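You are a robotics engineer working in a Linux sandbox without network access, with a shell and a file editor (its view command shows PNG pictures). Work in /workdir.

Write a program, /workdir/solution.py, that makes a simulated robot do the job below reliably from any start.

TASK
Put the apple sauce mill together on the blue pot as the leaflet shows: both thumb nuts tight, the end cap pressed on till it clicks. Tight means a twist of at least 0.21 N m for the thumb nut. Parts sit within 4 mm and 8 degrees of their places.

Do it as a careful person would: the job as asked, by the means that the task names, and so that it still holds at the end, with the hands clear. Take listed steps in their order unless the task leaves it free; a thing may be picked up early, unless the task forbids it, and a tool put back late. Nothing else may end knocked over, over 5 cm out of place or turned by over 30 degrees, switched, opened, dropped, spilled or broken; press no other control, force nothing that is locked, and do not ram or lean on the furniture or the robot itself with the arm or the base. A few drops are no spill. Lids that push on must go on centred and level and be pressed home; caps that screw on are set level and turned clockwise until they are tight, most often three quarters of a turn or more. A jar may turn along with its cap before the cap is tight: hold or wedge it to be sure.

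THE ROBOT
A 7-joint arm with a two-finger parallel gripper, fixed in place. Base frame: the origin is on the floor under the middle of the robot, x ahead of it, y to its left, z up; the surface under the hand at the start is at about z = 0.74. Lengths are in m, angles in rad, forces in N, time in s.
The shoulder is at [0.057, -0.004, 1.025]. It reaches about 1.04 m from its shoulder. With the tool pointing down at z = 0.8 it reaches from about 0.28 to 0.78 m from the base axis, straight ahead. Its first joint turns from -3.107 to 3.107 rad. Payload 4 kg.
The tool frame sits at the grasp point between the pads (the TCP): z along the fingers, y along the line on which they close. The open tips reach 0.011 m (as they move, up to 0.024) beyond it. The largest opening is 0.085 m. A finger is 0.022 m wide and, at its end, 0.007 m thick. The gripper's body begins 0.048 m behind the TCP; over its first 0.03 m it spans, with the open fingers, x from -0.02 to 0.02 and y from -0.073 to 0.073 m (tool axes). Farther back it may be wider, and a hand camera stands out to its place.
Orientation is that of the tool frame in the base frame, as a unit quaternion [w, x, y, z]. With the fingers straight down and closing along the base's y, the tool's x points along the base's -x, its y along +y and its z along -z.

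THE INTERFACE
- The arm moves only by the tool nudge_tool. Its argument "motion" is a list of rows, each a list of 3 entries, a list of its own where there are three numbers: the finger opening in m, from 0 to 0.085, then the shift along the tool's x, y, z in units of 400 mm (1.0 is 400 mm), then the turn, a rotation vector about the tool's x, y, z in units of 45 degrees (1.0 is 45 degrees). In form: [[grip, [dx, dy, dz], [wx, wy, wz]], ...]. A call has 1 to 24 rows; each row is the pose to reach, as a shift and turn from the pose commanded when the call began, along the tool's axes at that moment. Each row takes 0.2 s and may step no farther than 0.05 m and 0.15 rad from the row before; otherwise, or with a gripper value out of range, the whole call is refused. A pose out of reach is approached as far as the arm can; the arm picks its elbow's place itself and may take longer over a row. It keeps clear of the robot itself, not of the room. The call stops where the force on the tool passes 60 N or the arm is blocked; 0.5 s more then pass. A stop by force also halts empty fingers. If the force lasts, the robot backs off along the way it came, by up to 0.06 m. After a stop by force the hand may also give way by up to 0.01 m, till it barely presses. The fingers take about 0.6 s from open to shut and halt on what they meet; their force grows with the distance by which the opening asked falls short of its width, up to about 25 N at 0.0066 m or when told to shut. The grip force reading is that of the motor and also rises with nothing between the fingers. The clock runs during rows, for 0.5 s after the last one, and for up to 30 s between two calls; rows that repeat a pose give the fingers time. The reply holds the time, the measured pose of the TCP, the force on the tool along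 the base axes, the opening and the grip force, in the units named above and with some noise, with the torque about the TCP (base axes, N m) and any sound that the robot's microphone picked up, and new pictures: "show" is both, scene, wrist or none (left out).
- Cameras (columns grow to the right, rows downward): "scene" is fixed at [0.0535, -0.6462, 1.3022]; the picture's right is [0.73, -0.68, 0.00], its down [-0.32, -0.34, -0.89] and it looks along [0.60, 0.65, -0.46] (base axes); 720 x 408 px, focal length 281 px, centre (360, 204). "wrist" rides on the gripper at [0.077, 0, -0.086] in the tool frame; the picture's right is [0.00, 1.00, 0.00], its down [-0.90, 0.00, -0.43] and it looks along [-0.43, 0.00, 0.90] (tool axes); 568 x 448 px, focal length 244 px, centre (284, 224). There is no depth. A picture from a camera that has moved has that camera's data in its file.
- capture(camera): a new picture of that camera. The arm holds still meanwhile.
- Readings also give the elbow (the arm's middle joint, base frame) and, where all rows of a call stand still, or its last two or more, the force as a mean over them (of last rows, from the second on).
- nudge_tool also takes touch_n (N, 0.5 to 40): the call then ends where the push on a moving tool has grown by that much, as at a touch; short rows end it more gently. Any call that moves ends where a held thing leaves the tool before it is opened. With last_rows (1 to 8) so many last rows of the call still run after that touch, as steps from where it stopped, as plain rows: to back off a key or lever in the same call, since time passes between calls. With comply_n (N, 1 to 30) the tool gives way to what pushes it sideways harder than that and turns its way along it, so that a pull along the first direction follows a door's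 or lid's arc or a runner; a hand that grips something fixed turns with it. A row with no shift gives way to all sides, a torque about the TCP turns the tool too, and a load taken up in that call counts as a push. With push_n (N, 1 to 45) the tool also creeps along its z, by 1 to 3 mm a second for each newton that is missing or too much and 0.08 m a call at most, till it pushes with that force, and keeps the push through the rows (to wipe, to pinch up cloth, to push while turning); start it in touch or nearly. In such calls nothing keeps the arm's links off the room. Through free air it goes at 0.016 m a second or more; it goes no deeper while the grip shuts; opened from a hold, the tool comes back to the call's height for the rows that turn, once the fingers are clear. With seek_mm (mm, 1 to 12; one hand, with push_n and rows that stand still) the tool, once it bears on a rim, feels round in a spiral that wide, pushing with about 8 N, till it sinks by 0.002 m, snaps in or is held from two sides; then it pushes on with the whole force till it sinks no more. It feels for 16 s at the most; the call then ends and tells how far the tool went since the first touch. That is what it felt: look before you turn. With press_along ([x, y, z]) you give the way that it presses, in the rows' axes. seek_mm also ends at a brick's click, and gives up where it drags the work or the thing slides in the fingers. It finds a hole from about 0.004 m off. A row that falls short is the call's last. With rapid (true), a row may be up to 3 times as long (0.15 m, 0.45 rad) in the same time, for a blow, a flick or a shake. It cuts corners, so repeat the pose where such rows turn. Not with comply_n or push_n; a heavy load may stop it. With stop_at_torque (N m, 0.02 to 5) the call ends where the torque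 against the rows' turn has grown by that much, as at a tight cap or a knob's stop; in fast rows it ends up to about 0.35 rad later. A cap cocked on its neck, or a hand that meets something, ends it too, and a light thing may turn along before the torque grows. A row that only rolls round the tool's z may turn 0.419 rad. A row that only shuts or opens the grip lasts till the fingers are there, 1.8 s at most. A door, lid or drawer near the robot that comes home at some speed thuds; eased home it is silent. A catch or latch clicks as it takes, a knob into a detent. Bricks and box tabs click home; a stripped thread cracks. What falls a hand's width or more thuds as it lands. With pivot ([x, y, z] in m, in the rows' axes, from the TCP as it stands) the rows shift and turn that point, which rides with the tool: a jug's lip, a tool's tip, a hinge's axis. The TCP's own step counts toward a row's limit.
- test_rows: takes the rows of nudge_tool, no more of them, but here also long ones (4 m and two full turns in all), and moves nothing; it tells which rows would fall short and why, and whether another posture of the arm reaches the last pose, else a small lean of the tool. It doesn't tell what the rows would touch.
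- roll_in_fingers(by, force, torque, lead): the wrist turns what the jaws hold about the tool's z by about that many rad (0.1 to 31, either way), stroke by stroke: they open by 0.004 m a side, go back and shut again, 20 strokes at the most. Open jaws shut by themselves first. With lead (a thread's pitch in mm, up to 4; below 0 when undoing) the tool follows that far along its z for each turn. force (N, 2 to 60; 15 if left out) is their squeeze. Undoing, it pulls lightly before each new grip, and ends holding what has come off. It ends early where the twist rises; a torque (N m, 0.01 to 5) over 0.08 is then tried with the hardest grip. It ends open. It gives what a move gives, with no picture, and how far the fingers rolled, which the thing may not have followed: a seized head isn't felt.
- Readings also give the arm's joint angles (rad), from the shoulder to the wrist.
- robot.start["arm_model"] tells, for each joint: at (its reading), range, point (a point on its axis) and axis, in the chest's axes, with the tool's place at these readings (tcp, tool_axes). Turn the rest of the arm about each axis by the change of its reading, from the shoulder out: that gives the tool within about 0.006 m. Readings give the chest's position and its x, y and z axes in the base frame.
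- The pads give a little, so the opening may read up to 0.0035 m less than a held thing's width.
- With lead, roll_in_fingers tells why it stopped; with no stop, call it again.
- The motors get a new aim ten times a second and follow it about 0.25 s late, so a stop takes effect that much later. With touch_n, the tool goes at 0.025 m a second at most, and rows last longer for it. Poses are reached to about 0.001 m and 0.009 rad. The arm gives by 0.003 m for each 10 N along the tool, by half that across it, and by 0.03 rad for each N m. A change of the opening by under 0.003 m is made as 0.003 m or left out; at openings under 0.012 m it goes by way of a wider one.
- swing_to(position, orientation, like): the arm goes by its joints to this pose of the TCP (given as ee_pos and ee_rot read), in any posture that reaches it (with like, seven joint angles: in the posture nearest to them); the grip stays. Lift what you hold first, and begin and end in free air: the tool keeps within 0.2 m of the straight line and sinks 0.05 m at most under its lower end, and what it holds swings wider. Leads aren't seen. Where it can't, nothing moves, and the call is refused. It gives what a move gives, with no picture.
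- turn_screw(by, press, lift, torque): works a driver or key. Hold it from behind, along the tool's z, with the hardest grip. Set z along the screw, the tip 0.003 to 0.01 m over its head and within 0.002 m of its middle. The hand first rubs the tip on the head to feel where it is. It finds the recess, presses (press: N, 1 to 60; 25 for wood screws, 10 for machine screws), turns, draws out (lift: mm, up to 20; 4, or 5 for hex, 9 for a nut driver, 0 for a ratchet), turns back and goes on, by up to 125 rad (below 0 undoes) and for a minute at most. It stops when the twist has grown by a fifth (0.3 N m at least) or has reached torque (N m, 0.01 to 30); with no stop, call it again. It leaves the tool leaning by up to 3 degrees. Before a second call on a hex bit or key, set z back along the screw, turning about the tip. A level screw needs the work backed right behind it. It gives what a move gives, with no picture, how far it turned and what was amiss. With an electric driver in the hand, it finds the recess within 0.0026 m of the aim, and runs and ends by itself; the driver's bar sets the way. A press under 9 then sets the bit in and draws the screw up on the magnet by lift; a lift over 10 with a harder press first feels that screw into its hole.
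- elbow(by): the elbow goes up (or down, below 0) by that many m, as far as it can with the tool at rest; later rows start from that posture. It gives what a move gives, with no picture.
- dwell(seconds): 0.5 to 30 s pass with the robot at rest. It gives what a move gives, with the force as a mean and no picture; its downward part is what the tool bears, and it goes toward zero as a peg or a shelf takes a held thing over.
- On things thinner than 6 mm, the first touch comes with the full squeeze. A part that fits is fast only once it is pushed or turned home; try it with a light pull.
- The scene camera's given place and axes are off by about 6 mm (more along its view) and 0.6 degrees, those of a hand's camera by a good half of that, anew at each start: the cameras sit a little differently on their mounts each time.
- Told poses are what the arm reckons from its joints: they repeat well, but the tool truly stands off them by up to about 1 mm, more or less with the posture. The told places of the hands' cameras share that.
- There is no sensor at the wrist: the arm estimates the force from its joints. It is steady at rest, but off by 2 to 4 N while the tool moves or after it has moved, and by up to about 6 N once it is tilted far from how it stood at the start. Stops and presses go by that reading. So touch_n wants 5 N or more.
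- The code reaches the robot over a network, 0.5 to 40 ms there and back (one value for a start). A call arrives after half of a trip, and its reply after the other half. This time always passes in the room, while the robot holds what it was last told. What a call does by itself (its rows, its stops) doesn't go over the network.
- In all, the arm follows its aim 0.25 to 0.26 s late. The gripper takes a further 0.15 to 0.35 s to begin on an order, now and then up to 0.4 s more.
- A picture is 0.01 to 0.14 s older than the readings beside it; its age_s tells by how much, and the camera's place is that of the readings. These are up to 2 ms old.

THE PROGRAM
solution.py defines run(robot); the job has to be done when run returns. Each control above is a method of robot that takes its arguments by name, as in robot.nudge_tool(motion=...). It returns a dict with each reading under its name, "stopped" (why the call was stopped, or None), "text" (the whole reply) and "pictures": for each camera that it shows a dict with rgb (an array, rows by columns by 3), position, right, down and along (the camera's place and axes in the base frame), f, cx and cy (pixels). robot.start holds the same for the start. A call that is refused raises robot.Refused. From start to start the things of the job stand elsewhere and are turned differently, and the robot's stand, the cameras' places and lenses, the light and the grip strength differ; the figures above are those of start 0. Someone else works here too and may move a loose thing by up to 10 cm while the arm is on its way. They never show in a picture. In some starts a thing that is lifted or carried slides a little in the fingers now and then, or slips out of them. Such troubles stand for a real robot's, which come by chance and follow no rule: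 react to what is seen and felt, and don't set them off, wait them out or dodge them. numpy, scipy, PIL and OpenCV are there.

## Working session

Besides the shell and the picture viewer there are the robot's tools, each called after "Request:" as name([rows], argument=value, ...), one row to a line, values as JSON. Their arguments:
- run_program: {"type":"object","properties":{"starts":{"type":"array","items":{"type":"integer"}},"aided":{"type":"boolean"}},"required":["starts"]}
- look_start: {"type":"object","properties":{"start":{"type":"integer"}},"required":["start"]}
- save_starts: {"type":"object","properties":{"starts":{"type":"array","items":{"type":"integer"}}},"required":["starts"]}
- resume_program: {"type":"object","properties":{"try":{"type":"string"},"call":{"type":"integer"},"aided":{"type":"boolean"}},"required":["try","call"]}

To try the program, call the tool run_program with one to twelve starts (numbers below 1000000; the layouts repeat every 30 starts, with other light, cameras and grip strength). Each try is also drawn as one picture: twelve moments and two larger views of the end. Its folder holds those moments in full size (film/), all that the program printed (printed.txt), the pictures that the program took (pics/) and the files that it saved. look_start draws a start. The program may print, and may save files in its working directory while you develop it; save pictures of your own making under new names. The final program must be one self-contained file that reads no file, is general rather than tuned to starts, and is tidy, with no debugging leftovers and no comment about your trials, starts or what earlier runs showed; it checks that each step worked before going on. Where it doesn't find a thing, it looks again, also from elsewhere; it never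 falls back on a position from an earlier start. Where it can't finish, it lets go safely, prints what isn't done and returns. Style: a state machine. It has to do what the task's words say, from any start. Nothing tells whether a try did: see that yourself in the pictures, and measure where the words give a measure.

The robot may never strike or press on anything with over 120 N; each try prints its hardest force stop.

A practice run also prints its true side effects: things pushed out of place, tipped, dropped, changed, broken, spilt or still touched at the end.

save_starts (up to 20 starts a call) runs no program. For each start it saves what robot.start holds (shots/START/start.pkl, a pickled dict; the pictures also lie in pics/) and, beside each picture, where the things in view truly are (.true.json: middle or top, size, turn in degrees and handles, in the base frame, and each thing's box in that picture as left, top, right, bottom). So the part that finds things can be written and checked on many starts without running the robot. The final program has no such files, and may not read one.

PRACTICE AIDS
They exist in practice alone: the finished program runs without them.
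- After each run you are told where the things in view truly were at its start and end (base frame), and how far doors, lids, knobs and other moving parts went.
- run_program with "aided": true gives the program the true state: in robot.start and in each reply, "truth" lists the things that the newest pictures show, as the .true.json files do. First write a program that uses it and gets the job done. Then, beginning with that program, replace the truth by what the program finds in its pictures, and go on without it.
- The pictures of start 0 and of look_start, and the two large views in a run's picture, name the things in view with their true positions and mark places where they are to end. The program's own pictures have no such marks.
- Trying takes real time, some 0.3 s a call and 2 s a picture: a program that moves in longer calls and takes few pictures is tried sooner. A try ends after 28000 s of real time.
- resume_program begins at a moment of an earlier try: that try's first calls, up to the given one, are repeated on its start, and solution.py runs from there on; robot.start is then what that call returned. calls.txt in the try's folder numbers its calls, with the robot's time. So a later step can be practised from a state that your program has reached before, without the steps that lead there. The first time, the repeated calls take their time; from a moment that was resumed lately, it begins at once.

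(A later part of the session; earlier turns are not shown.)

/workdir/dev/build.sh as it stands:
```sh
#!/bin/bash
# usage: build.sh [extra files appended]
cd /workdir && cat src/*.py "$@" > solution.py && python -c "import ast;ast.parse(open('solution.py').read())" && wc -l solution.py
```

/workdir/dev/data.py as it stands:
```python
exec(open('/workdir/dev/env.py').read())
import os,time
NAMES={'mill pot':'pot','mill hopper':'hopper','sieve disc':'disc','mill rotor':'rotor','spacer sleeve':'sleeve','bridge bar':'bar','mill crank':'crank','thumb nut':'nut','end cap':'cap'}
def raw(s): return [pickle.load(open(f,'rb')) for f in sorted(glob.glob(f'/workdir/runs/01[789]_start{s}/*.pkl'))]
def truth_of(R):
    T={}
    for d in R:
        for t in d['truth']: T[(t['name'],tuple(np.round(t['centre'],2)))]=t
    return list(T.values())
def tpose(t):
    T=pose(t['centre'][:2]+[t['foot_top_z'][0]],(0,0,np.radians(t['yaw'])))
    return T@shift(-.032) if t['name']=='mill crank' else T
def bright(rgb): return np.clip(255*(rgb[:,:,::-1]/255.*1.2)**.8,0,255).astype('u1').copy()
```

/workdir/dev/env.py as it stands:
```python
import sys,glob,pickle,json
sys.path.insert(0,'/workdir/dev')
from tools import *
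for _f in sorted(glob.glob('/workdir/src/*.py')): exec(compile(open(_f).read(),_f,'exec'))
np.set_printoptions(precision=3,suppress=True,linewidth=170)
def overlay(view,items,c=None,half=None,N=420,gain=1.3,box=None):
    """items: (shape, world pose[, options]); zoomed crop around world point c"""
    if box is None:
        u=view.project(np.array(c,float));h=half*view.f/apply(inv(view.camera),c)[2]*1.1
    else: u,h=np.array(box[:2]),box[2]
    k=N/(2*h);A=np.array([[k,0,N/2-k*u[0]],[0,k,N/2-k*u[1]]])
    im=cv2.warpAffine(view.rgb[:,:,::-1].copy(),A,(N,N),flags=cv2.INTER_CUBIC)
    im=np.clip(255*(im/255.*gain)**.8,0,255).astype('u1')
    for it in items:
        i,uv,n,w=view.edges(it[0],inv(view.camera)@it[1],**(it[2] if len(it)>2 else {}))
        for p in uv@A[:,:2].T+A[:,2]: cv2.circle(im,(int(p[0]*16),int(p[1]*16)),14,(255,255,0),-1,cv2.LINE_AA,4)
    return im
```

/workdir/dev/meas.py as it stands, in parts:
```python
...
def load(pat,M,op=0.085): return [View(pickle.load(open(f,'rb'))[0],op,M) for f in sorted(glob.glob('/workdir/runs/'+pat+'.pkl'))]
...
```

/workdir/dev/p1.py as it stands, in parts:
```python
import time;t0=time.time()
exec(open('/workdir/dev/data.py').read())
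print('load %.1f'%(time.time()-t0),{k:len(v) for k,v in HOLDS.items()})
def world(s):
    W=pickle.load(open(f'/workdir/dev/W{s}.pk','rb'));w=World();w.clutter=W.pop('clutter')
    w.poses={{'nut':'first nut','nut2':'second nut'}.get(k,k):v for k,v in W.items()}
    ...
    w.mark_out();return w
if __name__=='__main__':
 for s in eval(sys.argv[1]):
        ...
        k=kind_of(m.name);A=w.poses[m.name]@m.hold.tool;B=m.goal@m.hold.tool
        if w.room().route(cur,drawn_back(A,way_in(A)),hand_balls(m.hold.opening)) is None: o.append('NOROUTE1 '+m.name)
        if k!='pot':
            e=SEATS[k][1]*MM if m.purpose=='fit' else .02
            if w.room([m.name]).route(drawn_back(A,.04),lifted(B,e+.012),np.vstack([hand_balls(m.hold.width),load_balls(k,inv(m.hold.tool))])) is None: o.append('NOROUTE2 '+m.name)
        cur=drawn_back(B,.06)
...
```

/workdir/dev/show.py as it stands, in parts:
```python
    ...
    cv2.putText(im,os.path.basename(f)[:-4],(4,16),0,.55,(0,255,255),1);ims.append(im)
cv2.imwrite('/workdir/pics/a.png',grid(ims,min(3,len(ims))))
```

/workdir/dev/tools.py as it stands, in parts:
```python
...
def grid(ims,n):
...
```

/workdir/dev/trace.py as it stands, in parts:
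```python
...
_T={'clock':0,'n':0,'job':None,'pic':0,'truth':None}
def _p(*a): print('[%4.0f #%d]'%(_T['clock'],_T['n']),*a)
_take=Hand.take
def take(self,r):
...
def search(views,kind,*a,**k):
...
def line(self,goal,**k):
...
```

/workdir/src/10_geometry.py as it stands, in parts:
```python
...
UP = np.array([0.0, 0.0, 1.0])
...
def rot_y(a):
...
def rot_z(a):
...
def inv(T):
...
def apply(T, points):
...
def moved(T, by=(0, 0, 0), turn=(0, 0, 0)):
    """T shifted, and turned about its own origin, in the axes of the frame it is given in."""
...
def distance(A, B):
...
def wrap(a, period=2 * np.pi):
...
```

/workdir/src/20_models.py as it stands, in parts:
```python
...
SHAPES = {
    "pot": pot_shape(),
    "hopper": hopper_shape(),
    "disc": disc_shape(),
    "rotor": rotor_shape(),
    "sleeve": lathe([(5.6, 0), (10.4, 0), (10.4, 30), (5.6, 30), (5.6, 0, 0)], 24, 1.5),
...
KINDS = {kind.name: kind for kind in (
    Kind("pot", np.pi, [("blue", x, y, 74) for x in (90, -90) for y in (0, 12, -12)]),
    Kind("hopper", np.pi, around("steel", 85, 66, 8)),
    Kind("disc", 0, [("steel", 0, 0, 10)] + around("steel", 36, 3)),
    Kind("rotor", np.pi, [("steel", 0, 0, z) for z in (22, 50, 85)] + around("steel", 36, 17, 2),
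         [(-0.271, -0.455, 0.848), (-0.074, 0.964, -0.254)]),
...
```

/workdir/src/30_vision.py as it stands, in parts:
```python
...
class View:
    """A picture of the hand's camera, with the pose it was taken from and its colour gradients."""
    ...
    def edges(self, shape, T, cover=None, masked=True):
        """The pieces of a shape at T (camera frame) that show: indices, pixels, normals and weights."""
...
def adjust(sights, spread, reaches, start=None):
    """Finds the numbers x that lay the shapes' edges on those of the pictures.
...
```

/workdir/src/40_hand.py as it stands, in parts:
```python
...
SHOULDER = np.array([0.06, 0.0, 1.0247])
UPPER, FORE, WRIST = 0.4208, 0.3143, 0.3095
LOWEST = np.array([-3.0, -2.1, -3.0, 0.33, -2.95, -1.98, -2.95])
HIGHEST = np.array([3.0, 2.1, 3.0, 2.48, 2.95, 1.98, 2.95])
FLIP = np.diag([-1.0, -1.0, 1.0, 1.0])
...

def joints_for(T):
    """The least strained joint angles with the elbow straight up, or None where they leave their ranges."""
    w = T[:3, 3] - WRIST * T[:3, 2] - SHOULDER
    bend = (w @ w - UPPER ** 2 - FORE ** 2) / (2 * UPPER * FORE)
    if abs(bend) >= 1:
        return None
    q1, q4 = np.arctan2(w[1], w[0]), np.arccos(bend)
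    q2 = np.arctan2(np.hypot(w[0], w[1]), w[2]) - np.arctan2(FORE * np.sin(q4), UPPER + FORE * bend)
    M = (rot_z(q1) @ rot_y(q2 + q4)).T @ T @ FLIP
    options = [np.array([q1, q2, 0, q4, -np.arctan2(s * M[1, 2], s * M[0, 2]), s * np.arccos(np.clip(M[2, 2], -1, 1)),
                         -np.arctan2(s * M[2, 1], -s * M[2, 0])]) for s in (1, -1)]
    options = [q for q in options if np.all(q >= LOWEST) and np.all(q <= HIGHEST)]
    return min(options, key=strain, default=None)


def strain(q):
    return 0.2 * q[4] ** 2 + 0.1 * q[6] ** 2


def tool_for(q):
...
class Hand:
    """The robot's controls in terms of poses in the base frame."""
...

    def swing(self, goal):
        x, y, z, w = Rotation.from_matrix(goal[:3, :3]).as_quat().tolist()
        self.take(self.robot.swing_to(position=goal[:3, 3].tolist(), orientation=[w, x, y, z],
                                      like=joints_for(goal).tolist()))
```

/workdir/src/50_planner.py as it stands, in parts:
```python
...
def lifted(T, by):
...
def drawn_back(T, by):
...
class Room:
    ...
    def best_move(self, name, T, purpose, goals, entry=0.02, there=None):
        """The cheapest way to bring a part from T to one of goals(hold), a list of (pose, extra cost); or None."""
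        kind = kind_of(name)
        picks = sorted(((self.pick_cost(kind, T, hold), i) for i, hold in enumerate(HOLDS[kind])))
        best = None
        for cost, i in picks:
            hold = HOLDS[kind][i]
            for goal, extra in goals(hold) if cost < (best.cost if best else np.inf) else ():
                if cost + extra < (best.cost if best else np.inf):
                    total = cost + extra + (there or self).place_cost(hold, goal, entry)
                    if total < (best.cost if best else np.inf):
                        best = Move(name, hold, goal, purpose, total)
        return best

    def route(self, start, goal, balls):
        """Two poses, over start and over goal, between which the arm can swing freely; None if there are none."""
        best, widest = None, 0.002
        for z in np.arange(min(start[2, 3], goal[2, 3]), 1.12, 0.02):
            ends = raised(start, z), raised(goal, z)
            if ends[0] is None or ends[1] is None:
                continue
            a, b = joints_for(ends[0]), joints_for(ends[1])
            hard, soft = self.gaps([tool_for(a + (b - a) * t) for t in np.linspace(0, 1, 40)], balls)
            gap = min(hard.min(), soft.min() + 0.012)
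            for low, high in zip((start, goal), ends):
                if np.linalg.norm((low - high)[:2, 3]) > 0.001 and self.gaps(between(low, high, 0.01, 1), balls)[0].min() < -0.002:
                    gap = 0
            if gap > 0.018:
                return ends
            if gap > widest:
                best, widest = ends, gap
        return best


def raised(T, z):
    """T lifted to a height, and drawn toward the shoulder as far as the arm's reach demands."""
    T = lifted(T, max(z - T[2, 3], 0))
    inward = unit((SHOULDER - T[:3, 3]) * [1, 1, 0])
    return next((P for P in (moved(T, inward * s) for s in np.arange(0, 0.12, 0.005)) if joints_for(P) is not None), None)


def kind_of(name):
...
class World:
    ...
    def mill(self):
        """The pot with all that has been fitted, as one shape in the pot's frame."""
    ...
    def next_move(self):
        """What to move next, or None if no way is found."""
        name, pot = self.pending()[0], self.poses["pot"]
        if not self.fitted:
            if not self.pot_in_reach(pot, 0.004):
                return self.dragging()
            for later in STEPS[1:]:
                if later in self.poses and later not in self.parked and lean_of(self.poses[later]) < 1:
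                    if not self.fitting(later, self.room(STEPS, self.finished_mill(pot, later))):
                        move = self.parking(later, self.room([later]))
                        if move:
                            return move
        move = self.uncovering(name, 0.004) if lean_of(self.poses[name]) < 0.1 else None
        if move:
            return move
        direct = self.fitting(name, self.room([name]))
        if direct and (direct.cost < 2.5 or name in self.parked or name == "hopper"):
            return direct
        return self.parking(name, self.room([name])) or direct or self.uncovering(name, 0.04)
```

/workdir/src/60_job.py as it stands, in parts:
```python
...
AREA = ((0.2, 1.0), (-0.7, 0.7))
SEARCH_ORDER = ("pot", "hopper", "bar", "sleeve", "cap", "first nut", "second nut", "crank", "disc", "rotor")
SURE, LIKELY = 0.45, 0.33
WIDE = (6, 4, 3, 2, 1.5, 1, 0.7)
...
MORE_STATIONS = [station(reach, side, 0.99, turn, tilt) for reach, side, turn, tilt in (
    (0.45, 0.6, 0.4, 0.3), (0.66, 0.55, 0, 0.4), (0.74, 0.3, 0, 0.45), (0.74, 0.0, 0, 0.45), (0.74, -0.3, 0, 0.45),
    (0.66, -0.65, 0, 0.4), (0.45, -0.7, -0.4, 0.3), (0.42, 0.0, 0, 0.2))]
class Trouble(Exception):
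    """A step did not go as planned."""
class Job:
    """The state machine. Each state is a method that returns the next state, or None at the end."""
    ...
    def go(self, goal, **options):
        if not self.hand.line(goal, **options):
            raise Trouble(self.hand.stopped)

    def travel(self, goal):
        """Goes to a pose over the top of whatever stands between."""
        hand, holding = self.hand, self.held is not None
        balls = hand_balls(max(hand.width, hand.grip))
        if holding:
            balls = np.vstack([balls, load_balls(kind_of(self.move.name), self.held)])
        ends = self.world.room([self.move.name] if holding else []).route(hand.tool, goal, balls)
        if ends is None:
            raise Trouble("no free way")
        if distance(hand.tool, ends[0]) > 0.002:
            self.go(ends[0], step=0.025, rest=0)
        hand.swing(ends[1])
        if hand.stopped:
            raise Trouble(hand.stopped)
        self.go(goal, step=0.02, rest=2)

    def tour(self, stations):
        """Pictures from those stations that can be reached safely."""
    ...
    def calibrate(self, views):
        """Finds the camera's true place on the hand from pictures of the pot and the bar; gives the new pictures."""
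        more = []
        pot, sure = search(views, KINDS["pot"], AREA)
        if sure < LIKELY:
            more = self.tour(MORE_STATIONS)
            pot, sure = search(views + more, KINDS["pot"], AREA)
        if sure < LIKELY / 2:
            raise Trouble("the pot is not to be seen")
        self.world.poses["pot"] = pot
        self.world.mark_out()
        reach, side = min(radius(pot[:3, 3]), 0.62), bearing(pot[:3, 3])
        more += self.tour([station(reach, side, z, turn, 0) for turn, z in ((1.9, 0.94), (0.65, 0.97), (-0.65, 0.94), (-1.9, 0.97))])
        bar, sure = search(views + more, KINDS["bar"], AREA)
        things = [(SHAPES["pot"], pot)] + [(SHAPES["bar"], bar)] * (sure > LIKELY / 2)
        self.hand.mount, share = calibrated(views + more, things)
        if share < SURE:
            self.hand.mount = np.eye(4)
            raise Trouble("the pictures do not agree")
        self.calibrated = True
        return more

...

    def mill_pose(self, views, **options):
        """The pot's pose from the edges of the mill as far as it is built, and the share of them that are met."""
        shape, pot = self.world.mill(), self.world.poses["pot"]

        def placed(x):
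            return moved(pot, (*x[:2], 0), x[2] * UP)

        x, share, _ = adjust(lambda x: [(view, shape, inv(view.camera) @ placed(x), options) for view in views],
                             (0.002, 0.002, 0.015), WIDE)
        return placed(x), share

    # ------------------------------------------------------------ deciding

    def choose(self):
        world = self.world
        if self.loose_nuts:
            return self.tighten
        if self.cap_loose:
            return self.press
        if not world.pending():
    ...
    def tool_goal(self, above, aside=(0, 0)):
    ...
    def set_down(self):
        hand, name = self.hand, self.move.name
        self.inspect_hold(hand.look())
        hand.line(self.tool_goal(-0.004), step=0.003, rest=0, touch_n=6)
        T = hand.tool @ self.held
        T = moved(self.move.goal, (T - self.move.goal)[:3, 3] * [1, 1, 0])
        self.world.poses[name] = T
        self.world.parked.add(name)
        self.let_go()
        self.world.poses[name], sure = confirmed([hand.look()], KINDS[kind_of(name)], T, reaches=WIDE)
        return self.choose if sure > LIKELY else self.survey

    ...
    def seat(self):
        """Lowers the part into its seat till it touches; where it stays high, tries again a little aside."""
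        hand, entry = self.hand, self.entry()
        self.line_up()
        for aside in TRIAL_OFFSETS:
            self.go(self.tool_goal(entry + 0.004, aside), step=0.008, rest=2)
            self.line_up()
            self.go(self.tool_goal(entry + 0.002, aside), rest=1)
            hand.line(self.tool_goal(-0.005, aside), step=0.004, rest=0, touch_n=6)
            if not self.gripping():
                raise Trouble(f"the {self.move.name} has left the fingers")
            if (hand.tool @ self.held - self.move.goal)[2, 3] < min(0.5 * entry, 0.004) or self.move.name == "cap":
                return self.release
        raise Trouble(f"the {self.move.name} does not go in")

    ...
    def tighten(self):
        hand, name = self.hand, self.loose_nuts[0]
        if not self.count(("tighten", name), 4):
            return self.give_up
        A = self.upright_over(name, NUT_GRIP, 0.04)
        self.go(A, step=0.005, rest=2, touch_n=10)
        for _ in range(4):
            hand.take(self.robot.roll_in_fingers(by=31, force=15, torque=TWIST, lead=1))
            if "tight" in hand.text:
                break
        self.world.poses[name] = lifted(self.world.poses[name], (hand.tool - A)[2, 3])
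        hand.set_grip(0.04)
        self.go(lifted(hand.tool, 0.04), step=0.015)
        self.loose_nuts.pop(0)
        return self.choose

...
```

```bash
cd /workdir && grep -v "TXT mean force: [^/]*$" runs/020_start23/printed.txt | sed 's/the force on the tool changed by as much as was asked; the commanded pose now lies on the row.s line, as far along as the tool got/TOUCH/' | cut -c1-520 | head -150
```

```text
[   0 #1] SURVEY 
[  28 #19]   search pot 0.30 [715.7 129.6 740. ]
[  50 #34]   search pot 0.27 [713.8 135.2 740. ]
[  75 #46]   search bar 0.42 [495.6 299.6 740. ]
[  75 #46]   mount [ 3.3 -1.7 15.2  8.   1.4  3.7] 0.76
[  75 #46]   conf pot v 15 [ 1.6 -2.1  0.   0.   0.   0.2] sure 0.74
[  75 #46]   search hopper 0.56 [752.8 421.1 740. ]
[  75 #46]   search bar 0.86 [505.3 296.  740. ]
[  75 #46]   search sleeve 0.71 [600.6 455.3 740. ]
[  75 #46]   search cap 0.75 [419.3 -44.5 740. ]
[  75 #46]   search nut 0.70 [591.2 375.1 740. ]
[  75 #46]   search nut 0.68 [528.  478.1 740. ]
[  75 #46]   search crank 0.56 [ 692.7 -191.2  740. ]
[  75 #46]   search disc 0.75 [530.4  39.4 740. ]
[  75 #46]   search rotor 0.60 [ 578.6 -119.6  739.5]
[  75 #46]   found {'pot': [715, 133, 740], 'hopper': [753, 421, 740], 'bar': [505, 296, 740], 'sleeve': [601, 455, 740], 'cap': [419, -45, 740], 'first nut': [591, 375, 740], 'second nut': [528, 478, 740], 'crank': [693, -191, 740], 'disc': [530, 39, 740], 'rotor': [579, -120, 739]} cpu 40
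[  75 #46] MOVE fit hopper pitch 0 cost 0.3 from [752.8 421.1 740. ] to [715.4 133.1 799. ]
[  75 #46] APPROACH hopper
[ 111 #49]   conf hopper v 16 [-0.4 -0.2  0.   0.   0.   0.2] sure 0.46
[ 113 #51]   conf hopper v 17 [0.4 0.4 0.  0.  0.  0. ] sure 0.47
[ 119 #55]   held v 18 [-0.2  0.9  0.4 -1.4 -0.3  0.4] share 0.61 w3.2
[ 126 #59]   held v 19 [-0.2  0.8  0.4 -1.6 -0.4  0.5] share 0.64 w3.2
[ 126 #59]   mill v 19 [ 0.2 -0.1 -0. ] share 0.67
[ 127 #61]   held v 20 [-0.2  0.8  0.5 -1.6 -0.4  0.6] share 0.64 w3.2
[ 127 #61]   mill v 20 [-0.3  0.3 -0. ] share 0.69
[ 130 #63]   lowered [ 1. -0. -1.] free
[ 133 #65]   short by [ 0.3 -0.3  3.1]
[ 133 #66]   fit hopper v 21 [-0.2 -0.8  0.   0.   0.  -0.1] share 0.58
the hopper is in place
[ 133 #66] MOVE fit disc pitch 0 cost 0.1 from [530.4  39.4 740. ] to [715.4 133.2 802. ]
[ 133 #66] APPROACH disc
[ 138 #69]   conf disc v 22 [-0.2 -0.3  0.   0.   0.   0. ] sure 0.53
[ 140 #71]   conf disc v 23 [0.3 0.3 0.  0.  0.  0. ] sure 0.54
[ 146 #75]   held v 24 [-0.1  0.   0.4 -0.   0.   0. ] share 0.69 w20.0
[ 153 #79]   held v 25 [-0.   0.1  0.2 -0.  -0.   0.1] share 0.70 w20.0
[ 153 #79]   mill v 25 [-0.3  0.   0.4] share 0.50
[ 154 #81]   held v 26 [-0.   0.1  0.1 -0.   0.   0.1] share 0.70 w20.0
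[ 154 #81]   mill v 26 [ 0.1 -0.2  0.1] share 0.51
[ 157 #83]   TXT stopped in row 5: TOUCH | z830.7 F [1.1 1.  0.8] w20.0
[ 157 #83]   lowered [ 0.5  0.5 -0.2] stop
[ 160 #86]   fit disc v 27 [0.4 0.4 0.  0.  0.  0. ] share 0.70
the disc is in place
[ 160 #86] MOVE fit rotor pitch 8 cost 0.1 from [ 578.6 -119.6  739.5] to [715.6 133.5 807. ]
[ 160 #86] APPROACH rotor
[ 167 #90]   conf rotor v 28 [-0.1 -0.1 -0.4 -0.1 -0.2 -0.1] sure 0.43
[ 168 #92]   conf rotor v 29 [ 0.1  0.1 -0.   0.   0.1  0.2] sure 0.51
[ 174 #96]   held v 30 [ 0.4 -0.   0.3  0.2 -0.   0.2] share 0.68 w10.0
[ 181 #100]   held v 31 [ 0.5  0.1  0.1 -0.   0.1  0.2] share 0.66 w10.0
[ 181 #100]   mill v 31 [-0.3 -0.1 -1. ] share 0.58
[ 182 #102]   held v 32 [ 0.5  0.1  0.1 -0.1  0.1  0.1] share 0.66 w10.0
[ 182 #102]   mill v 32 [ 0.1 -0.   0.3] share 0.59
[ 185 #104]   TXT stopped in row 6: TOUCH | z876.7 F [ 2.4 -0.5 -1.7] w10.0
[ 185 #104]   lowered [ 0.7  0.7 -0.6] stop
[ 188 #107]   fit rotor v 33 [ 0.   0.2  0.   0.   0.  -0.3] share 0.67
the rotor is in place
[ 188 #107] MOVE fit sleeve pitch 8 cost 0.0 from [600.6 455.3 740. ] to [715.5 133.6 834. ]
[ 188 #107] APPROACH sleeve
[ 193 #111]   conf sleeve v 34 [0.1 0.3 0.  0.  0.  0. ] sure 0.57
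[ 195 #113]   conf sleeve v 35 [0.1 0.1 0.  0.  0.  0. ] sure 0.59
[ 201 #117]   held v 36 [-0.2  0.   1.3  0.  -0.5  0. ] share 0.73 w21.6
[ 206 #121]   held v 37 [-0.2  0.1  1.4  0.  -0.4 -0. ] share 0.53 w21.6
[ 206 #121]   mill v 37 [0.1 0.1 0.3] share 0.60
[ 208 #123]   held v 38 [-0.3  0.1  1.4  0.  -0.5  0. ] share 0.56 w21.6
[ 208 #123]   mill v 38 [ 0.1  0.  -0. ] share 0.58
[ 214 #125]   TXT stopped in row 19: TOUCH | z870.1 F [0.7 0.8 0.9] w21.6
[ 214 #125]   lowered [ 1.   0.  -0.3] stop
[ 217 #128]   fit sleeve v 39 [ 1.1  0.4  0.   0.   0.  -0. ] share 0.58
the sleeve is in place
[ 217 #128] MOVE fit bar pitch -8 cost 0.8 from [505.3 296.  740. ] to [715.5 133.4 865. ]
[ 217 #128] APPROACH bar
[ 224 #132]   conf bar v 40 [-0.1  0.1  0.   0.   0.  -0.1] sure 0.72
[ 226 #134]   conf bar v 41 [-0.1 -0.2  0.   0.   0.   0. ] sure 0.69
[ 232 #138]   held v 42 [-0.9  0.   1.6 -0.1 -0.2  0.1] share 0.92 w24.0
[ 234 #139]   TXT heard: thud / stopped in row 7: the held thing left the tool; the commanded pose is now the measured one | z966.7 F [ 0.3  1.  -0.1] w0.0
carry: stopped in row 7: the held thing left the tool; the commanded pose is now the measured one
[ 234 #139] RECOVER 
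[ 237 #141] SURVEY 
[ 262 #159]   mill v 48 [-0.   0.3 -0. ] share 0.60
[ 262 #159]   conf cap v 48 [0.1 0.1 0.  0.  0.  0. ] sure 0.72
[ 262 #159]   conf nut v 48 [0.1 0.  0.  0.  0.  0. ] sure 0.68
[ 262 #159]   conf nut v 48 [-0.  0.  0.  0.  0.  0.] sure 0.68
[ 262 #159]   conf crank v 48 [-0.2  0.5  0.   0.   0.  -0.4] sure 0.54
[ 262 #159]   search bar 0.82 [504.2 300.6 740. ]
[ 262 #159]   found {'pot': [715, 133, 740], 'cap': [419, -44, 740], 'first nut': [591, 375, 740], 'second nut': [528, 478, 740], 'crank': [692, -191, 740], 'bar': [504, 301, 740]} cpu 2
[ 262 #159] MOVE fit bar pitch -8 cost 0.8 from [504.2 300.6 740. ] to [715.5 133.6 865. ]
[ 262 #159] APPROACH bar
[ 268 #162]   conf bar v 49 [-0.1  0.   0.   0.   0.  -0.1] sure 0.72
[ 270 #164]   conf bar v 50 [0.2 0.1 0.  0.  0.  0. ] sure 0.68
[ 276 #168]   held v 51 [-1.2  0.1  1.1  0.1  0.2 -0.1] share 0.92 w24.0
[ 288 #172]   held v 52 [-1.1  0.1  0.9  0.1  0.3 -0.1] share 0.84 w24.0
[ 288 #172]   mill v 52 [0.1 0.5 0. ] share 0.65
[ 289 #174]   held v 53 [-0.9  0.1  0.8  0.1  0.3 -0. ] share 0.83 w24.0
[ 289 #174]   mill v 53 [ 0.  -0.1  0.1] share 0.66
[ 293 #176]   TXT stopped in row 12: TOUCH | z892.0 F [ 1.2  0.2 -0.7] w24.0
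[ 293 #176]   lowered [-0.3  0.1 -0.4] stop
[ 296 #179]   fit bar v 54 [-0.4  0.4  0.   0.   0.   0.1] share 0.78
the bar is in place
[ 296 #179] MOVE fit first nut pitch 8 cost 0.2 from [591.3 375.1 740. ] to [729.2  30.6 881. ]
[ 296 #179] APPROACH first nut
[ 303 #182]   conf nut v 55 [ 0.  -0.2  0.   0.   0.   0. ] sure 0.57
[ 305 #184]   conf nut v 56 [0.2 0.1 0.  0.  0.  0. ] sure 0.54
[ 311 #188]   held v 57 [-0.3  0.   0.7 -0.   1.1  0. ] share 0.63 w27.2
[ 317 #192]   held v 58 [-0.2 -0.   0.7  0.   1.2  0. ] share 0.64 w27.2
[ 317 #192]   mill v 58 [-0.  -0.7 -0.1] share 0.66
[ 318 #194]   held v 59 [-0.2  0.   0.6 -0.1  1.3  0. ] share 0.65 w27.2
[ 318 #194]   mill v 59 [-0.1  0.1  0. ] share 0.66
[ 321 #196]   lowered [ 0.4 -0.4 -0.1] free
[ 324 #198]   short by [0.1 0.  4.7]
[ 324 #199]   fit nut v 60 [ 0.2 -0.4  0.   0.   0.  -0. ] share 0.62
the first nut is in place
[ 324 #199] TIGHTEN 
[ 327 #202]   mill v 61 [-0.1 -0.  -0.1] share 0.66
[ 392 #204]   TXT mean force: [0.83, 1.27, 0.67] / fingers rolled: 15.533 / strokes: 6 | z907.7 F [0.9 1.3 0.9] w41.2
[ 451 #205]   TXT mean force: [0.09, -1.26, -0.87] / fingers rolled: 12.566 / strokes: 5 | z906.8 F [ 0.1 -1.  -0.9] w41.2
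[ 514 #206]   TXT mean force: [0.13, 2.06, -1.92] / fingers rolled: 9.652 / strokes: 6 / stopped: the twist at the wrist rose to the torque asked for | z904.7 F [ 0.2  2.  -1.9] w41.2
[ 526 #207]   TXT mean force: [0.39, 0.24, 0.19] / fingers rolled: 0.017 / strokes: 2 / stopped: the twist at the wrist rose to the torque asked for | z904.7 F [0.5 0.3 0.2] w41.2
[ 528 #209] MOVE fit second nut pitch 8 cost 0.2 from [527.9 478.2 740. ] to [701.4 236.2 881. ]
[ 528 #209] APPROACH second nut
[ 532 #212]   conf nut v 62 [-0.  -0.1  0.   0.   0.   0. ] sure 0.59
[ 534 #214]   conf nut v 63 [ 0.3 -0.2  0.   0.   0.   0. ] sure 0.58
[ 540 #218]   held v 64 [-0.3  0.1  0.1  0.1  1.2  0. ] share 0.71 w26.8
[ 545 #222]   held v 65 [-0.4  0.1  0.2  0.   1.3  0. ] share 0.69 w26.8
[ 545 #222]   mill v 65 [0.5 0.1 0. ] share 0.65
[ 547 #224]   held v 66 [-0.2  0.1  0.   0.1  1.5  0. ] share 0.70 w26.8
[ 547 #224]   mill v 66 [ 0.  -0.1 -0. ] share 0.64
[ 549 #226]   lowered [-0.  -0.3 -0.4] free
[ 553 #228]   short by [-0.1  0.2  4.3]
[ 553 #229]   fit nut v 67 [-0.3 -0.1  0.   0.   0.   0. ] share 0.63
the second nut is in place
[ 553 #229] TIGHTEN 
[ 556 #232]   mill v 68 [ 0.  -0.1  0. ] share 0.60
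[ 622 #234]   TXT mean force: [0.01, 1.76, 0.61] / fingers rolled: 15.359 / strokes: 6 | z907.1 F [0.  1.7 0.7] w41.2
[ 694 #235]   TXT mean force: [0.86, 0.77, 0.18] / fingers rolled: 15.708 / strokes: 6 | z904.9 F [0.9 0.9 0.3] w41.2
[ 744 #236]   TXT mean force: [0.56, 0.29, 0.23] / fingers rolled: 6.964 / strokes: 5 / stopped: the twist at the wrist rose to the torque asked for | z903.7 F [0.6 0.4 0.2] w41.2
[ 755 #237]   TXT mean force: [0.48, 1.46, -0.64] / fingers rolled: 0.017 / strokes: 2 / stopped: the twist at the wrist rose to the torque asked for | z903.6 F [ 0.6  1.5 -0.6] w41.2
[ 758 #239] MOVE fit crank pitch 8 cost 1.0 from [ 692.5 -190.7  740. ] to [716.1 133.6 879. ]
[ 758 #239] APPROACH crank
[ 763 #243]   conf crank v 69 [ 0.3 -0.8  0.   0.   0.   0.5] sure 0.58
[ 765 #245]   conf crank v 70 [ 0.1 -0.2  0.   0.   0.   0. ] sure 0.59
[ 771 #249]   held v 71 [-0.4 -0.1  0.9 -0.  -0.   0.5] share 0.79 w22.0
[ 777 #253]   held v 72 [-0.3  0.1  0.6 -0.4  0.2  0.4] share 0.70 w22.0
[ 777 #253]   mill v 72 [-0.2  0.   0.1] share 0.55
[ 779 #255]   held v 73 [-0.3  0.2  0.6 -0.6  0.2  0.4] share 0.71 w22.0
[ 779 #255]   mill v 73 [ 0.1 -0.  -0.1] share 0.55
[ 782 #257]   TXT stopped in row 8: TOUCH | z907.1 F [ 0.8  1.1 -0.3] w22.0
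[ 782 #257]   lowered [-0.1  0.1  0.6] stop
[ 785 #260]   fit crank v 74 [-0.7  1.2  0.   0.   0.   0.3] share 0.65
the crank is in place
[ 785 #260] MOVE fit cap pitch -8 cost 0.8 from [419.4 -44.4 740. ] to [716.1 133.6 892. ]
[ 785 #260] APPROACH cap
```

View /workdir/runs/020_start23/film.png

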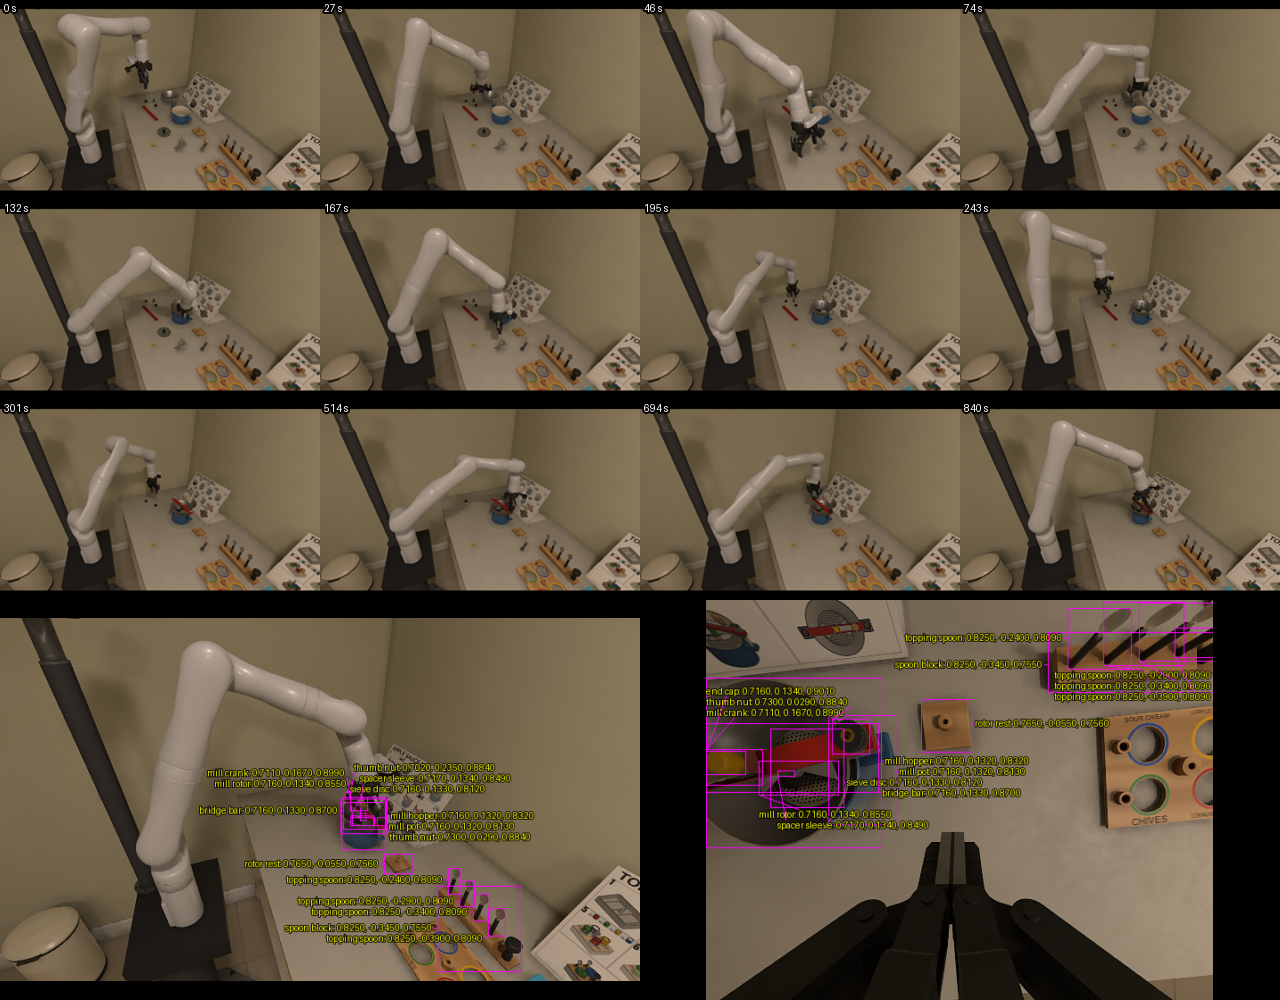

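```bash
cd /workdir && cat > dev/log.sh <<'E'
#!/bin/bash
# log.sh RUN_start  : compact log
grep -v "TXT mean force: [^/]*$" /workdir/runs/$1/printed.txt | sed -E 's/the force on the tool changed by as much as was asked; the commanded pose now lies on the row.s line, as far along as the tool got/TOUCH/; s/mean force: [^/]*\/ //; s/ +/ /g; s/\[ /[/g' | cut -c1-${2:-200}
E
chmod +x dev/log.sh; dev/log.sh 020_start20 | sed -n 14,62p; cat > dev/v.py <<'E'
exec(open('/workdir/dev/data.py').read())
def loadv(run,i):
    d=pickle.load(open(f'/workdir/runs/{run}/v{i:03d}.pkl','rb'));pc=dict(d['pc']);pc['rgb']=cv2.imdecode(pc['rgb'],1)
    v=View(pc,d['width'],d['mount']);v.id=i;d['view']=v;return d
def draw(d,zoom=1.0,marks=True,box=None):
    v=d['view'];im=bright(v.rgb);x0,y0,x1,y1=box or (0,0,568,448)
    im=cv2.resize(im[y0:y1,x0:x1],None,fx=zoom,fy=zoom,interpolation=cv2.INTER_CUBIC)
    P=dict(d['poses'])
    if d['held'] is not None: P[d['move'][0]]=d['tool']@d['held']
    for n,T in P.items() if marks else ():
        cov=[apply(U,SHAPES[kind_of(m)].triangles) for m,U in P.items() if m!=n and distance(U,T)<.2]
        i,uv,_,w=v.edges(SHAPES[kind_of(n)],inv(v.camera)@T,cover=np.concatenate(cov) if cov else None)
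        col=(0,255,255) if d['held'] is not None and n==d['move'][0] else (255,255,0)
        for p in ((uv-[x0,y0]+.5)*zoom-.5)[::2]: cv2.circle(im,(int(p[0]*16),int(p[1]*16)),10,col,-1,cv2.LINE_AA,4)
    cv2.putText(im,'%d %s'%(v.id,d['state']),(4,16),0,.55,(0,0,255),2);return im
if __name__=='__main__':
    ids=eval(sys.argv[2]);z=float(sys.argv[3]) if len(sys.argv)>3 else 1
    box=eval(sys.argv[5]) if len(sys.argv)>5 else None
    ims=[draw(loadv(sys.argv[1],i),z,len(sys.argv)<5 or sys.argv[4]=='1',box) for i in ids]
    cv2.imwrite('/workdir/pics/a.png',grid(ims,min(len(ims),max(1,1750//ims[0].shape[1]))))
E
python dev/v.py 020_start20 '[13,14,15,16,17,31]'
```

```text
[50 #31] search rotor 0.52 [442.4 -268.4 739.6]
[50 #31] found {'pot': [632, 62, 740], 'hopper': [637, 317, 740], 'bar': [397, -3, 740], 'sleeve': [455, 381, 740], 'cap': [448, -126, 740], 'first nut': [429, 220, 740], 'second nut': [403, 425, 740]
[50 #31] MOVE fit hopper pitch 0 cost 1.1 from [636.8 317.4 740. ] to [632.5 61.7 799. ]
[50 #31] APPROACH hopper
[83 #34] conf hopper v 11 [-0.7 -0.4 0. 0. 0. 0.2] sure 0.46
[84 #36] conf hopper v 12 [0.5 -0.2 0. 0. 0. -0.1] sure 0.44
[91 #40] held v 13 [-1.4 -0.5 1.4 1.3 0.5 0.6] share 0.57 w3.2
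carry: it found no way there; nothing moved
[93 #41] RECOVER 
[94 #42] TXT heard: thud / stopped: the held thing left the tool; the commanded pose is now the measured one | z898.3 F [-0.9 0.9 -1. ] w0.0
carry: the held thing left the tool; the commanded pose is now the measured one
[94 #42] RECOVER 
[97 #44] SURVEY 
[121 #62] conf pot v 19 [-0. 0. 0. 0. 0. -0.] sure 0.58
[121 #62] conf bar v 19 [-0.4 0.1 0. 0. 0. 0. ] sure 0.70
[121 #62] conf sleeve v 19 [-0.2 0.3 0. 0. 0. 0. ] sure 0.57
[121 #62] conf cap v 19 [0.2 -0.1 0. 0. 0. 0. ] sure 0.57
[121 #62] conf nut v 19 [-0.2 0.1 0. 0. 0. 0. ] sure 0.64
[121 #62] conf nut v 19 [-1. 1.2 0. 0. 0. 0. ] sure 0.61
[121 #62] conf crank v 19 [-0.2 0.1 0. 0. 0. -0.2] sure 0.47
[121 #62] conf disc v 19 [-0.1 -0.2 0. 0. 0. 0. ] sure 0.69
[121 #62] conf rotor v 19 [-0.1 0.1 -0.1 0.2 0.6 -0.4] sure 0.50
[121 #62] search hopper 0.47 [617.8 340.8 740. ]
[121 #62] found {'pot': [632, 62, 740], 'bar': [397, -3, 740], 'sleeve': [455, 381, 740], 'cap': [448, -126, 740], 'first nut': [429, 220, 740], 'second nut': [402, 426, 740], 'crank': [641, -311, 740
[121 #62] MOVE fit hopper pitch 0 cost 0.8 from [617.8 340.8 740. ] to [632.4 61.7 799. ]
[121 #62] APPROACH hopper
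[134 #65] conf hopper v 20 [-0.3 0.1 0. 0. 0. 0.4] sure 0.46
[135 #67] conf hopper v 21 [-0. -0.2 0. 0. 0. 0.1] sure 0.45
[142 #71] held v 22 [-3. 1.1 0.5 -1. 1.5 1.2] share 0.51 w4.0
[150 #75] held v 23 [-3. 1.1 4.8 -1.3 2. 1.3] share 0.57 w4.0
[150 #75] mill v 23 [0.3 0. 1.6] share 0.50
[151 #77] held v 24 [-3. 1. 5. -1.3 2. 1.3] share 0.57 w4.0
[151 #77] mill v 24 [-0.1 -0.1 0.3] share 0.51
[153 #79] TXT stopped in row 3: TOUCH | z892.3 F [1.1 0.4 -0.5] w4.0
[153 #79] lowered [0.1 0.4 24.8] stop
[155 #81] held v 25 [-3.2 1. 4.9 -1.3 1.9 1.4] share 0.57 w4.0
[155 #81] mill v 25 [0. 0.1 -0. ] share 0.51
[158 #83] TXT stopped in row 3: TOUCH | z892.3 F [0.8 -0.7 0.2] w4.0
[158 #83] lowered [0.6 0.6 25. ] stop
[159 #85] held v 26 [-3.1 1. 5. -1.4 1.8 1.3] share 0.58 w4.0
[159 #85] mill v 26 [0.2 0. 0. ] share 0.50
[161 #87] TXT stopped in row 3: TOUCH | z892.5 F [0.5 -0.2 -0.7] w4.0
[161 #87] lowered [1.3 -0.6 24.4] stop
[162 #89] held v 27 [-3. 1. 4.9 -1.3 1.7 1.3] share 0.57 w4.0
[162 #89] mill v 27 [-0.5 -0.2 0. ] share 0.52
[164 #91] TXT stopped in row 3: TOUCH | z892.3 F [1. -1.1 -1. ] w4.0
[164 #91] lowered [-0.8 0.3 24.5] stop
[165 #93] held v 28 [-3.2 1. 4.9 -1.3 1.8 1.4] share 0.56 w4.0
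[165 #93] mill v 28 [0.1 -0. 0.1] share 0.50
```

View /workdir/pics/a.png

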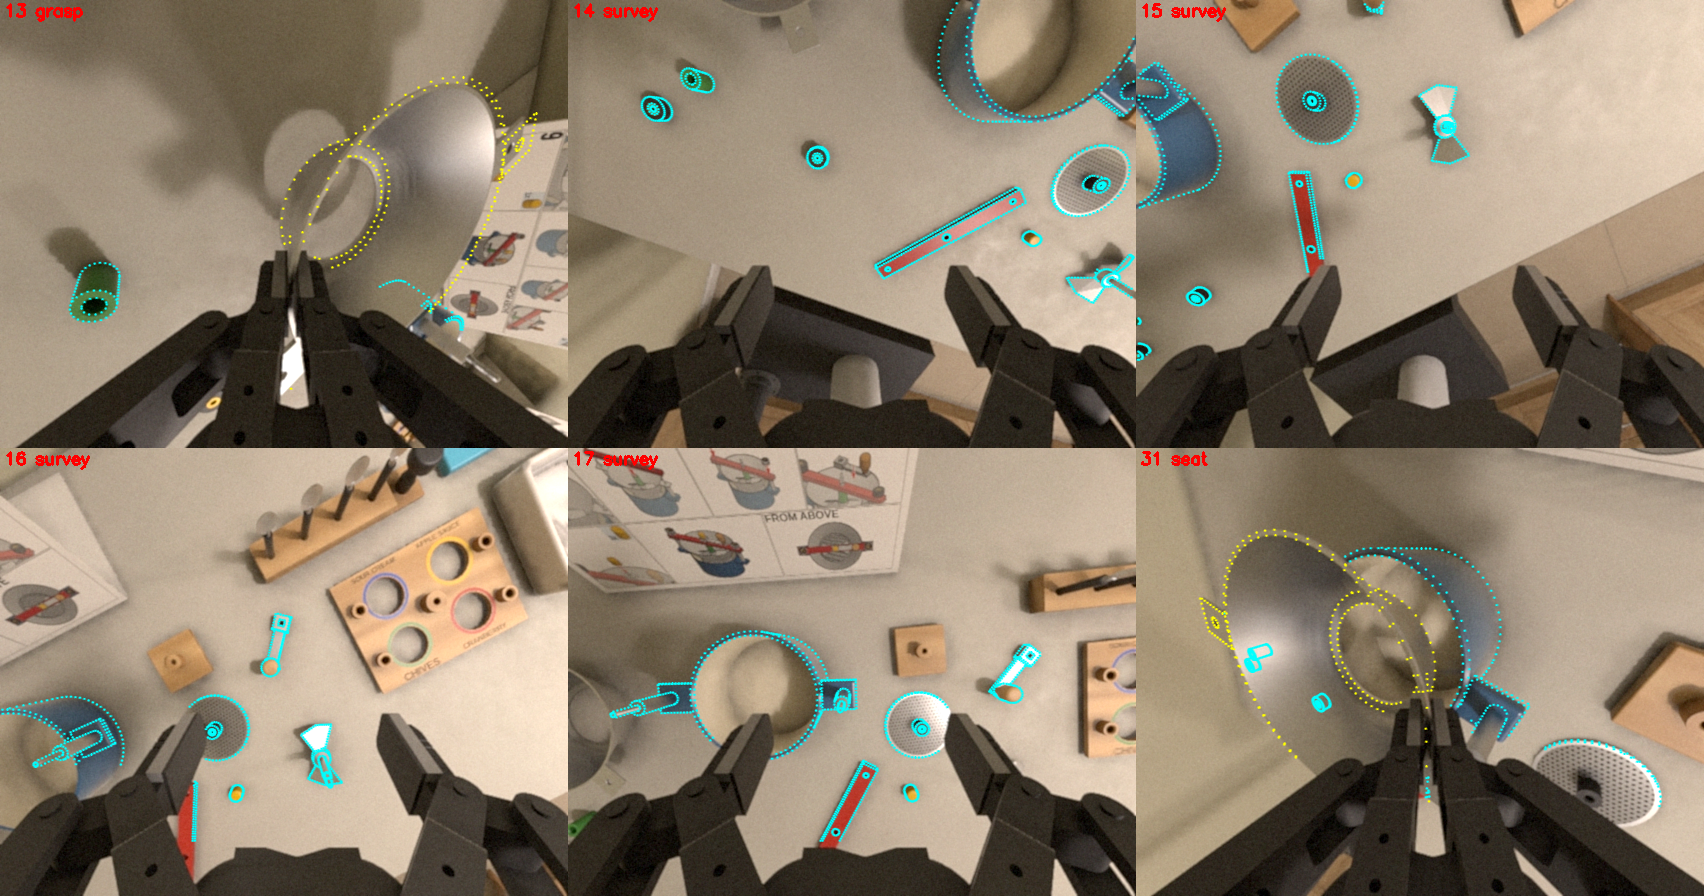

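```bash
cd /workdir
python - <<'E'
s=open('src/40_hand.py').read()
i=s.index("def joints_for(T)");j=s.index("def strain")
s=s[:i]+'''def joints_for(T, like=None):
    """Joint angles for a pose with the elbow straight up: those nearest to like, else the least strained, or None."""
    w = T[:3, 3] - WRIST * T[:3, 2] - SHOULDER
    bend = (w @ w - UPPER ** 2 - FORE ** 2) / (2 * UPPER * FORE)
    q1, q4 = np.arctan2(w[1], w[0]), np.arccos(np.clip(bend, -1, 1))
    q2 = np.arctan2(np.hypot(w[0], w[1]), w[2]) - np.arctan2(FORE * np.sin(q4), UPPER + FORE * np.cos(q4))
    M = (rot_z(q1) @ rot_y(q2 + q4)).T @ T @ FLIP
    options = [np.array([q1, q2, 0, q4, -np.arctan2(s * M[1, 2], s * M[0, 2]), s * np.arccos(np.clip(M[2, 2], -1, 1)),
                         -np.arctan2(s * M[2, 1], -s * M[2, 0])]) for s in (1, -1)]
    if like is not None:
        return min((like + wrap(q - like) for q in options), key=lambda q: np.abs(q - like).sum())
    return min((q for q in options if np.all(q >= LOWEST) and np.all(q <= HIGHEST)), key=strain, default=None)


def within_reach(T):
    q = joints_for(T, np.zeros(7))
    return LOWEST[3] <= q[3] <= HIGHEST[3] and abs(q[5]) <= HIGHEST[5]


'''+s[j:]
i=s.index("    def swing(self")
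s=s[:i]+'''    def swing(self, goal, joints):
        """Goes to a pose by the straight way between the joint angles, in stages where that way bulges."""
        way = np.array([tool_for(q)[:3, 3] for q in np.linspace(self.joints, joints, 11)])
        bulge = np.linalg.norm(way - np.linspace(way[0], way[-1], 11), axis=1).max()
        if bulge > 0.12 or way[:, 2].min() < min(way[0, 2], way[-1, 2]) - 0.03:
            middle = (self.joints + joints) / 2
            return self.swing(tool_for(middle), middle) and self.swing(goal, joints)
        x, y, z, w = Rotation.from_matrix(goal[:3, :3]).as_quat().tolist()
        self.take(self.robot.swing_to(position=goal[:3, 3].tolist(), orientation=[w, x, y, z], like=joints.tolist()))
        return not self.stopped
'''
open('src/40_hand.py','w').write(s)

s=open('src/50_planner.py').read()
s=s.replace('''    def route(self, start, goal, balls):''','''    def route(self, start, joints, goal, balls):''')
s=s.replace('''            if ends[0] is None or ends[1] is None:
                continue
            a, b = joints_for(ends[0]), joints_for(ends[1])
''','''            if ends[0] is None or ends[1] is None:
                continue
            a = joints + joints_for(ends[0], joints) - joints_for(start, joints)
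            b = joints_for(ends[1], joints_for(goal))
''')
s=s.replace('''    T = lifted(T, max(z - T[2, 3], 0))
    inward''','''    if z <= T[2, 3]:
        return T
    T = lifted(T, z - T[2, 3])
    inward''')
s=s.replace("    return next((P for P in (moved(T, inward * s) for s in np.arange(0, 0.12, 0.005)) if joints_for(P) is not None), None)",
"    return next(filter(within_reach, (moved(T, inward * s) for s in np.arange(0, 0.12, 0.005))), None)")
s=s.replace('''                    if total < (best.cost if best else np.inf):
                        best''','''                    if np.isfinite(total):
                        total += 0.15 * np.abs(joints_for(T @ hold.tool) - joints_for(goal @ hold.tool))[4:].sum()
                    if total < (best.cost if best else np.inf):
                        best''')
s=s.replace("direct.cost < 2.5","direct.cost < 3")
open('src/50_planner.py','w').write(s)

s=open('src/60_job.py').read()
s=s.replace(".route(hand.tool, goal, balls)",".route(hand.tool, hand.joints, goal, balls)")
s=s.replace('''        hand.swing(ends[1])
        if hand.stopped:
            raise Trouble(hand.stopped)
''','''        posture = joints_for(goal)
        if not hand.swing(ends[1], joints_for(ends[1], hand.joints if posture is None else posture)):
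            raise Trouble(hand.stopped)
''')
s=s.replace('''        if not self.hand.line(goal, **options):
            raise Trouble(self.hand.stopped)
''','''        """Goes straight to a pose; a second call makes up for what a load that has gone leaves over."""
        for _ in range(2):
            if not self.hand.line(goal, **options):
                raise Trouble(self.hand.stopped)
            if distance(self.hand.tool, goal) < 0.005:
                return
''')
s=s.replace('''        pot, sure = search(views, KINDS["pot"], AREA)
        if sure < LIKELY:
            more = self.tour(MORE_STATIONS)
            pot, sure = search(views + more, KINDS["pot"], AREA)
        if sure < LIKELY / 2:
''','''        pot, sure = search(views, KINDS["pot"], AREA)
        if sure < FAINT or self.tries["recover"]:
            more = self.tour(MORE_STATIONS)
            pot, sure = search(views + more, KINDS["pot"], AREA)
        if sure < FAINT:
''').replace("(sure > LIKELY / 2)","(sure > FAINT)").replace("SURE, LIKELY = 0.45, 0.33","SURE, LIKELY, FAINT = 0.45, 0.33, 0.15")
i=s.index("    def mill_pose(");j=s.index("    # ------------------------------------------------------------ deciding")
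s=s[:i]+'''    def mill_pose(self, views, **options):
        """The pot's pose from the edges of the mill as far as it is built, and the share of them that are met.

        One picture tells little of the mill's turn, so it counts as turned only where that fits clearly better.
        """
        shape, pot = self.world.mill(), self.world.poses["pot"]

        def placed(x):
            return moved(pot, (*x[:2], 0), x[2] * UP)

        def fit(spread, reaches):
            x, share, _ = adjust(lambda x: [(v, shape, inv(v.camera) @ placed(x), options) for v in views], spread, reaches)
            return placed(x), share

        steady, free = fit((0.0008, 0.0008, 1e-5), WIDE[2:]), fit((0.004, 0.004, 0.04), (9,) + WIDE)
        return free if free[1] > steady[1] + (0.05 if len(views) == 1 else 0) else steady

'''+s[j:]
s=s.replace('''            if "tight" in hand.text:
                break
''','''            if "rose to the torque" in hand.text:
                break
''')
s=s.replace("hand.line(self.tool_goal(-0.005, aside), step=0.004, rest=0, touch_n=6)","hand.line(self.tool_goal(-0.007, aside), step=0.004, rest=2, touch_n=6)")
s=s.replace("hand.line(self.tool_goal(-0.004), step=0.003, rest=0, touch_n=6)","hand.line(self.tool_goal(-0.007), step=0.003, rest=2, touch_n=6)")
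open('src/60_job.py','w').write(s)

s=open('dev/trace.py').read()
s=s.replace("def _p(*a): print('[%4.0f #%d]'%(_T['clock'],_T['n']),*a)","""import builtins
_log=open('log.txt','w',buffering=1)
def _p(*a): builtins.print('[%4.0f #%d]'%(_T['clock'],_T['n']),*a,file=_log)
def print(*a):
    _p('>>>',*a)
    if not str(a[0]).endswith('in place'): builtins.print(str(a[0])[:110])""")
s+='''_swing=Hand.swing
def swing(self,goal,q):
    q0=self.joints.copy()
    try: r=_swing(self,goal,q)
    except Exception as e:
        _p('  swing refused',q0,q);raise
    if r and np.abs(self.joints-q).max()>.3: _p('  swing ended at',self.joints,'not',q)
    return r
Hand.swing=swing
'''
open('dev/trace.py','w').write(s)
open('dev/fast.py','w').write('''
def _tighten(self):
    self.loose_nuts.pop(0);return self.choose
Job.tighten=_tighten
''')
s=open('dev/log.sh').read().replace("printed.txt","log.txt");open('dev/log.sh','w').write(s)
s=open('dev/p1.py').read().replace("route(cur,","route(cur,joints_for(cur,np.zeros(7)),").replace("route(drawn_back(A,.04),","route(drawn_back(A,.04),joints_for(A),");open('dev/p1.py','w').write(s)
E
export OMP_NUM_THREADS=1; python dev/p1.py '[9,20,3]'; dev/build.sh dev/trace.py dev/fast.py
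```

```text
load 1.6 {'pot': 136, 'hopper': 124, 'disc': 312, 'rotor': 480, 'sleeve': 600, 'bar': 190, 'nut': 600, 'crank': 570, 'cap': 600}
9 PARK rotor  p-105 c13.1; PARK rotor  p-75 c11.0; PARK rotor  p-75 c11.1; PARK rotor  p-75 c10.9; PARK rotor  p-75 c10.9; PARK rotor  p-75 c10.9; PARK rotor  p-75 c10.9; PARK rotor  p-75 c10.9; PARK rotor  p-75 c10.9; PARK rotor  p-75 c10.9; PARK rotor  p-75 c10.9; PARK rotor  p-75 c10.9; PARK rotor  p-75 c10.9; PARK rotor  p-75 c10.9; PARK rotor  p-75 c10.9; PARK rotor  p-75 c10.9; PARK rotor  p-75 c10.9; PARK rotor  p-75 c10.9 10s
20  7s
3 rotor  p24 c0.6 7s
1680 solution.py
```

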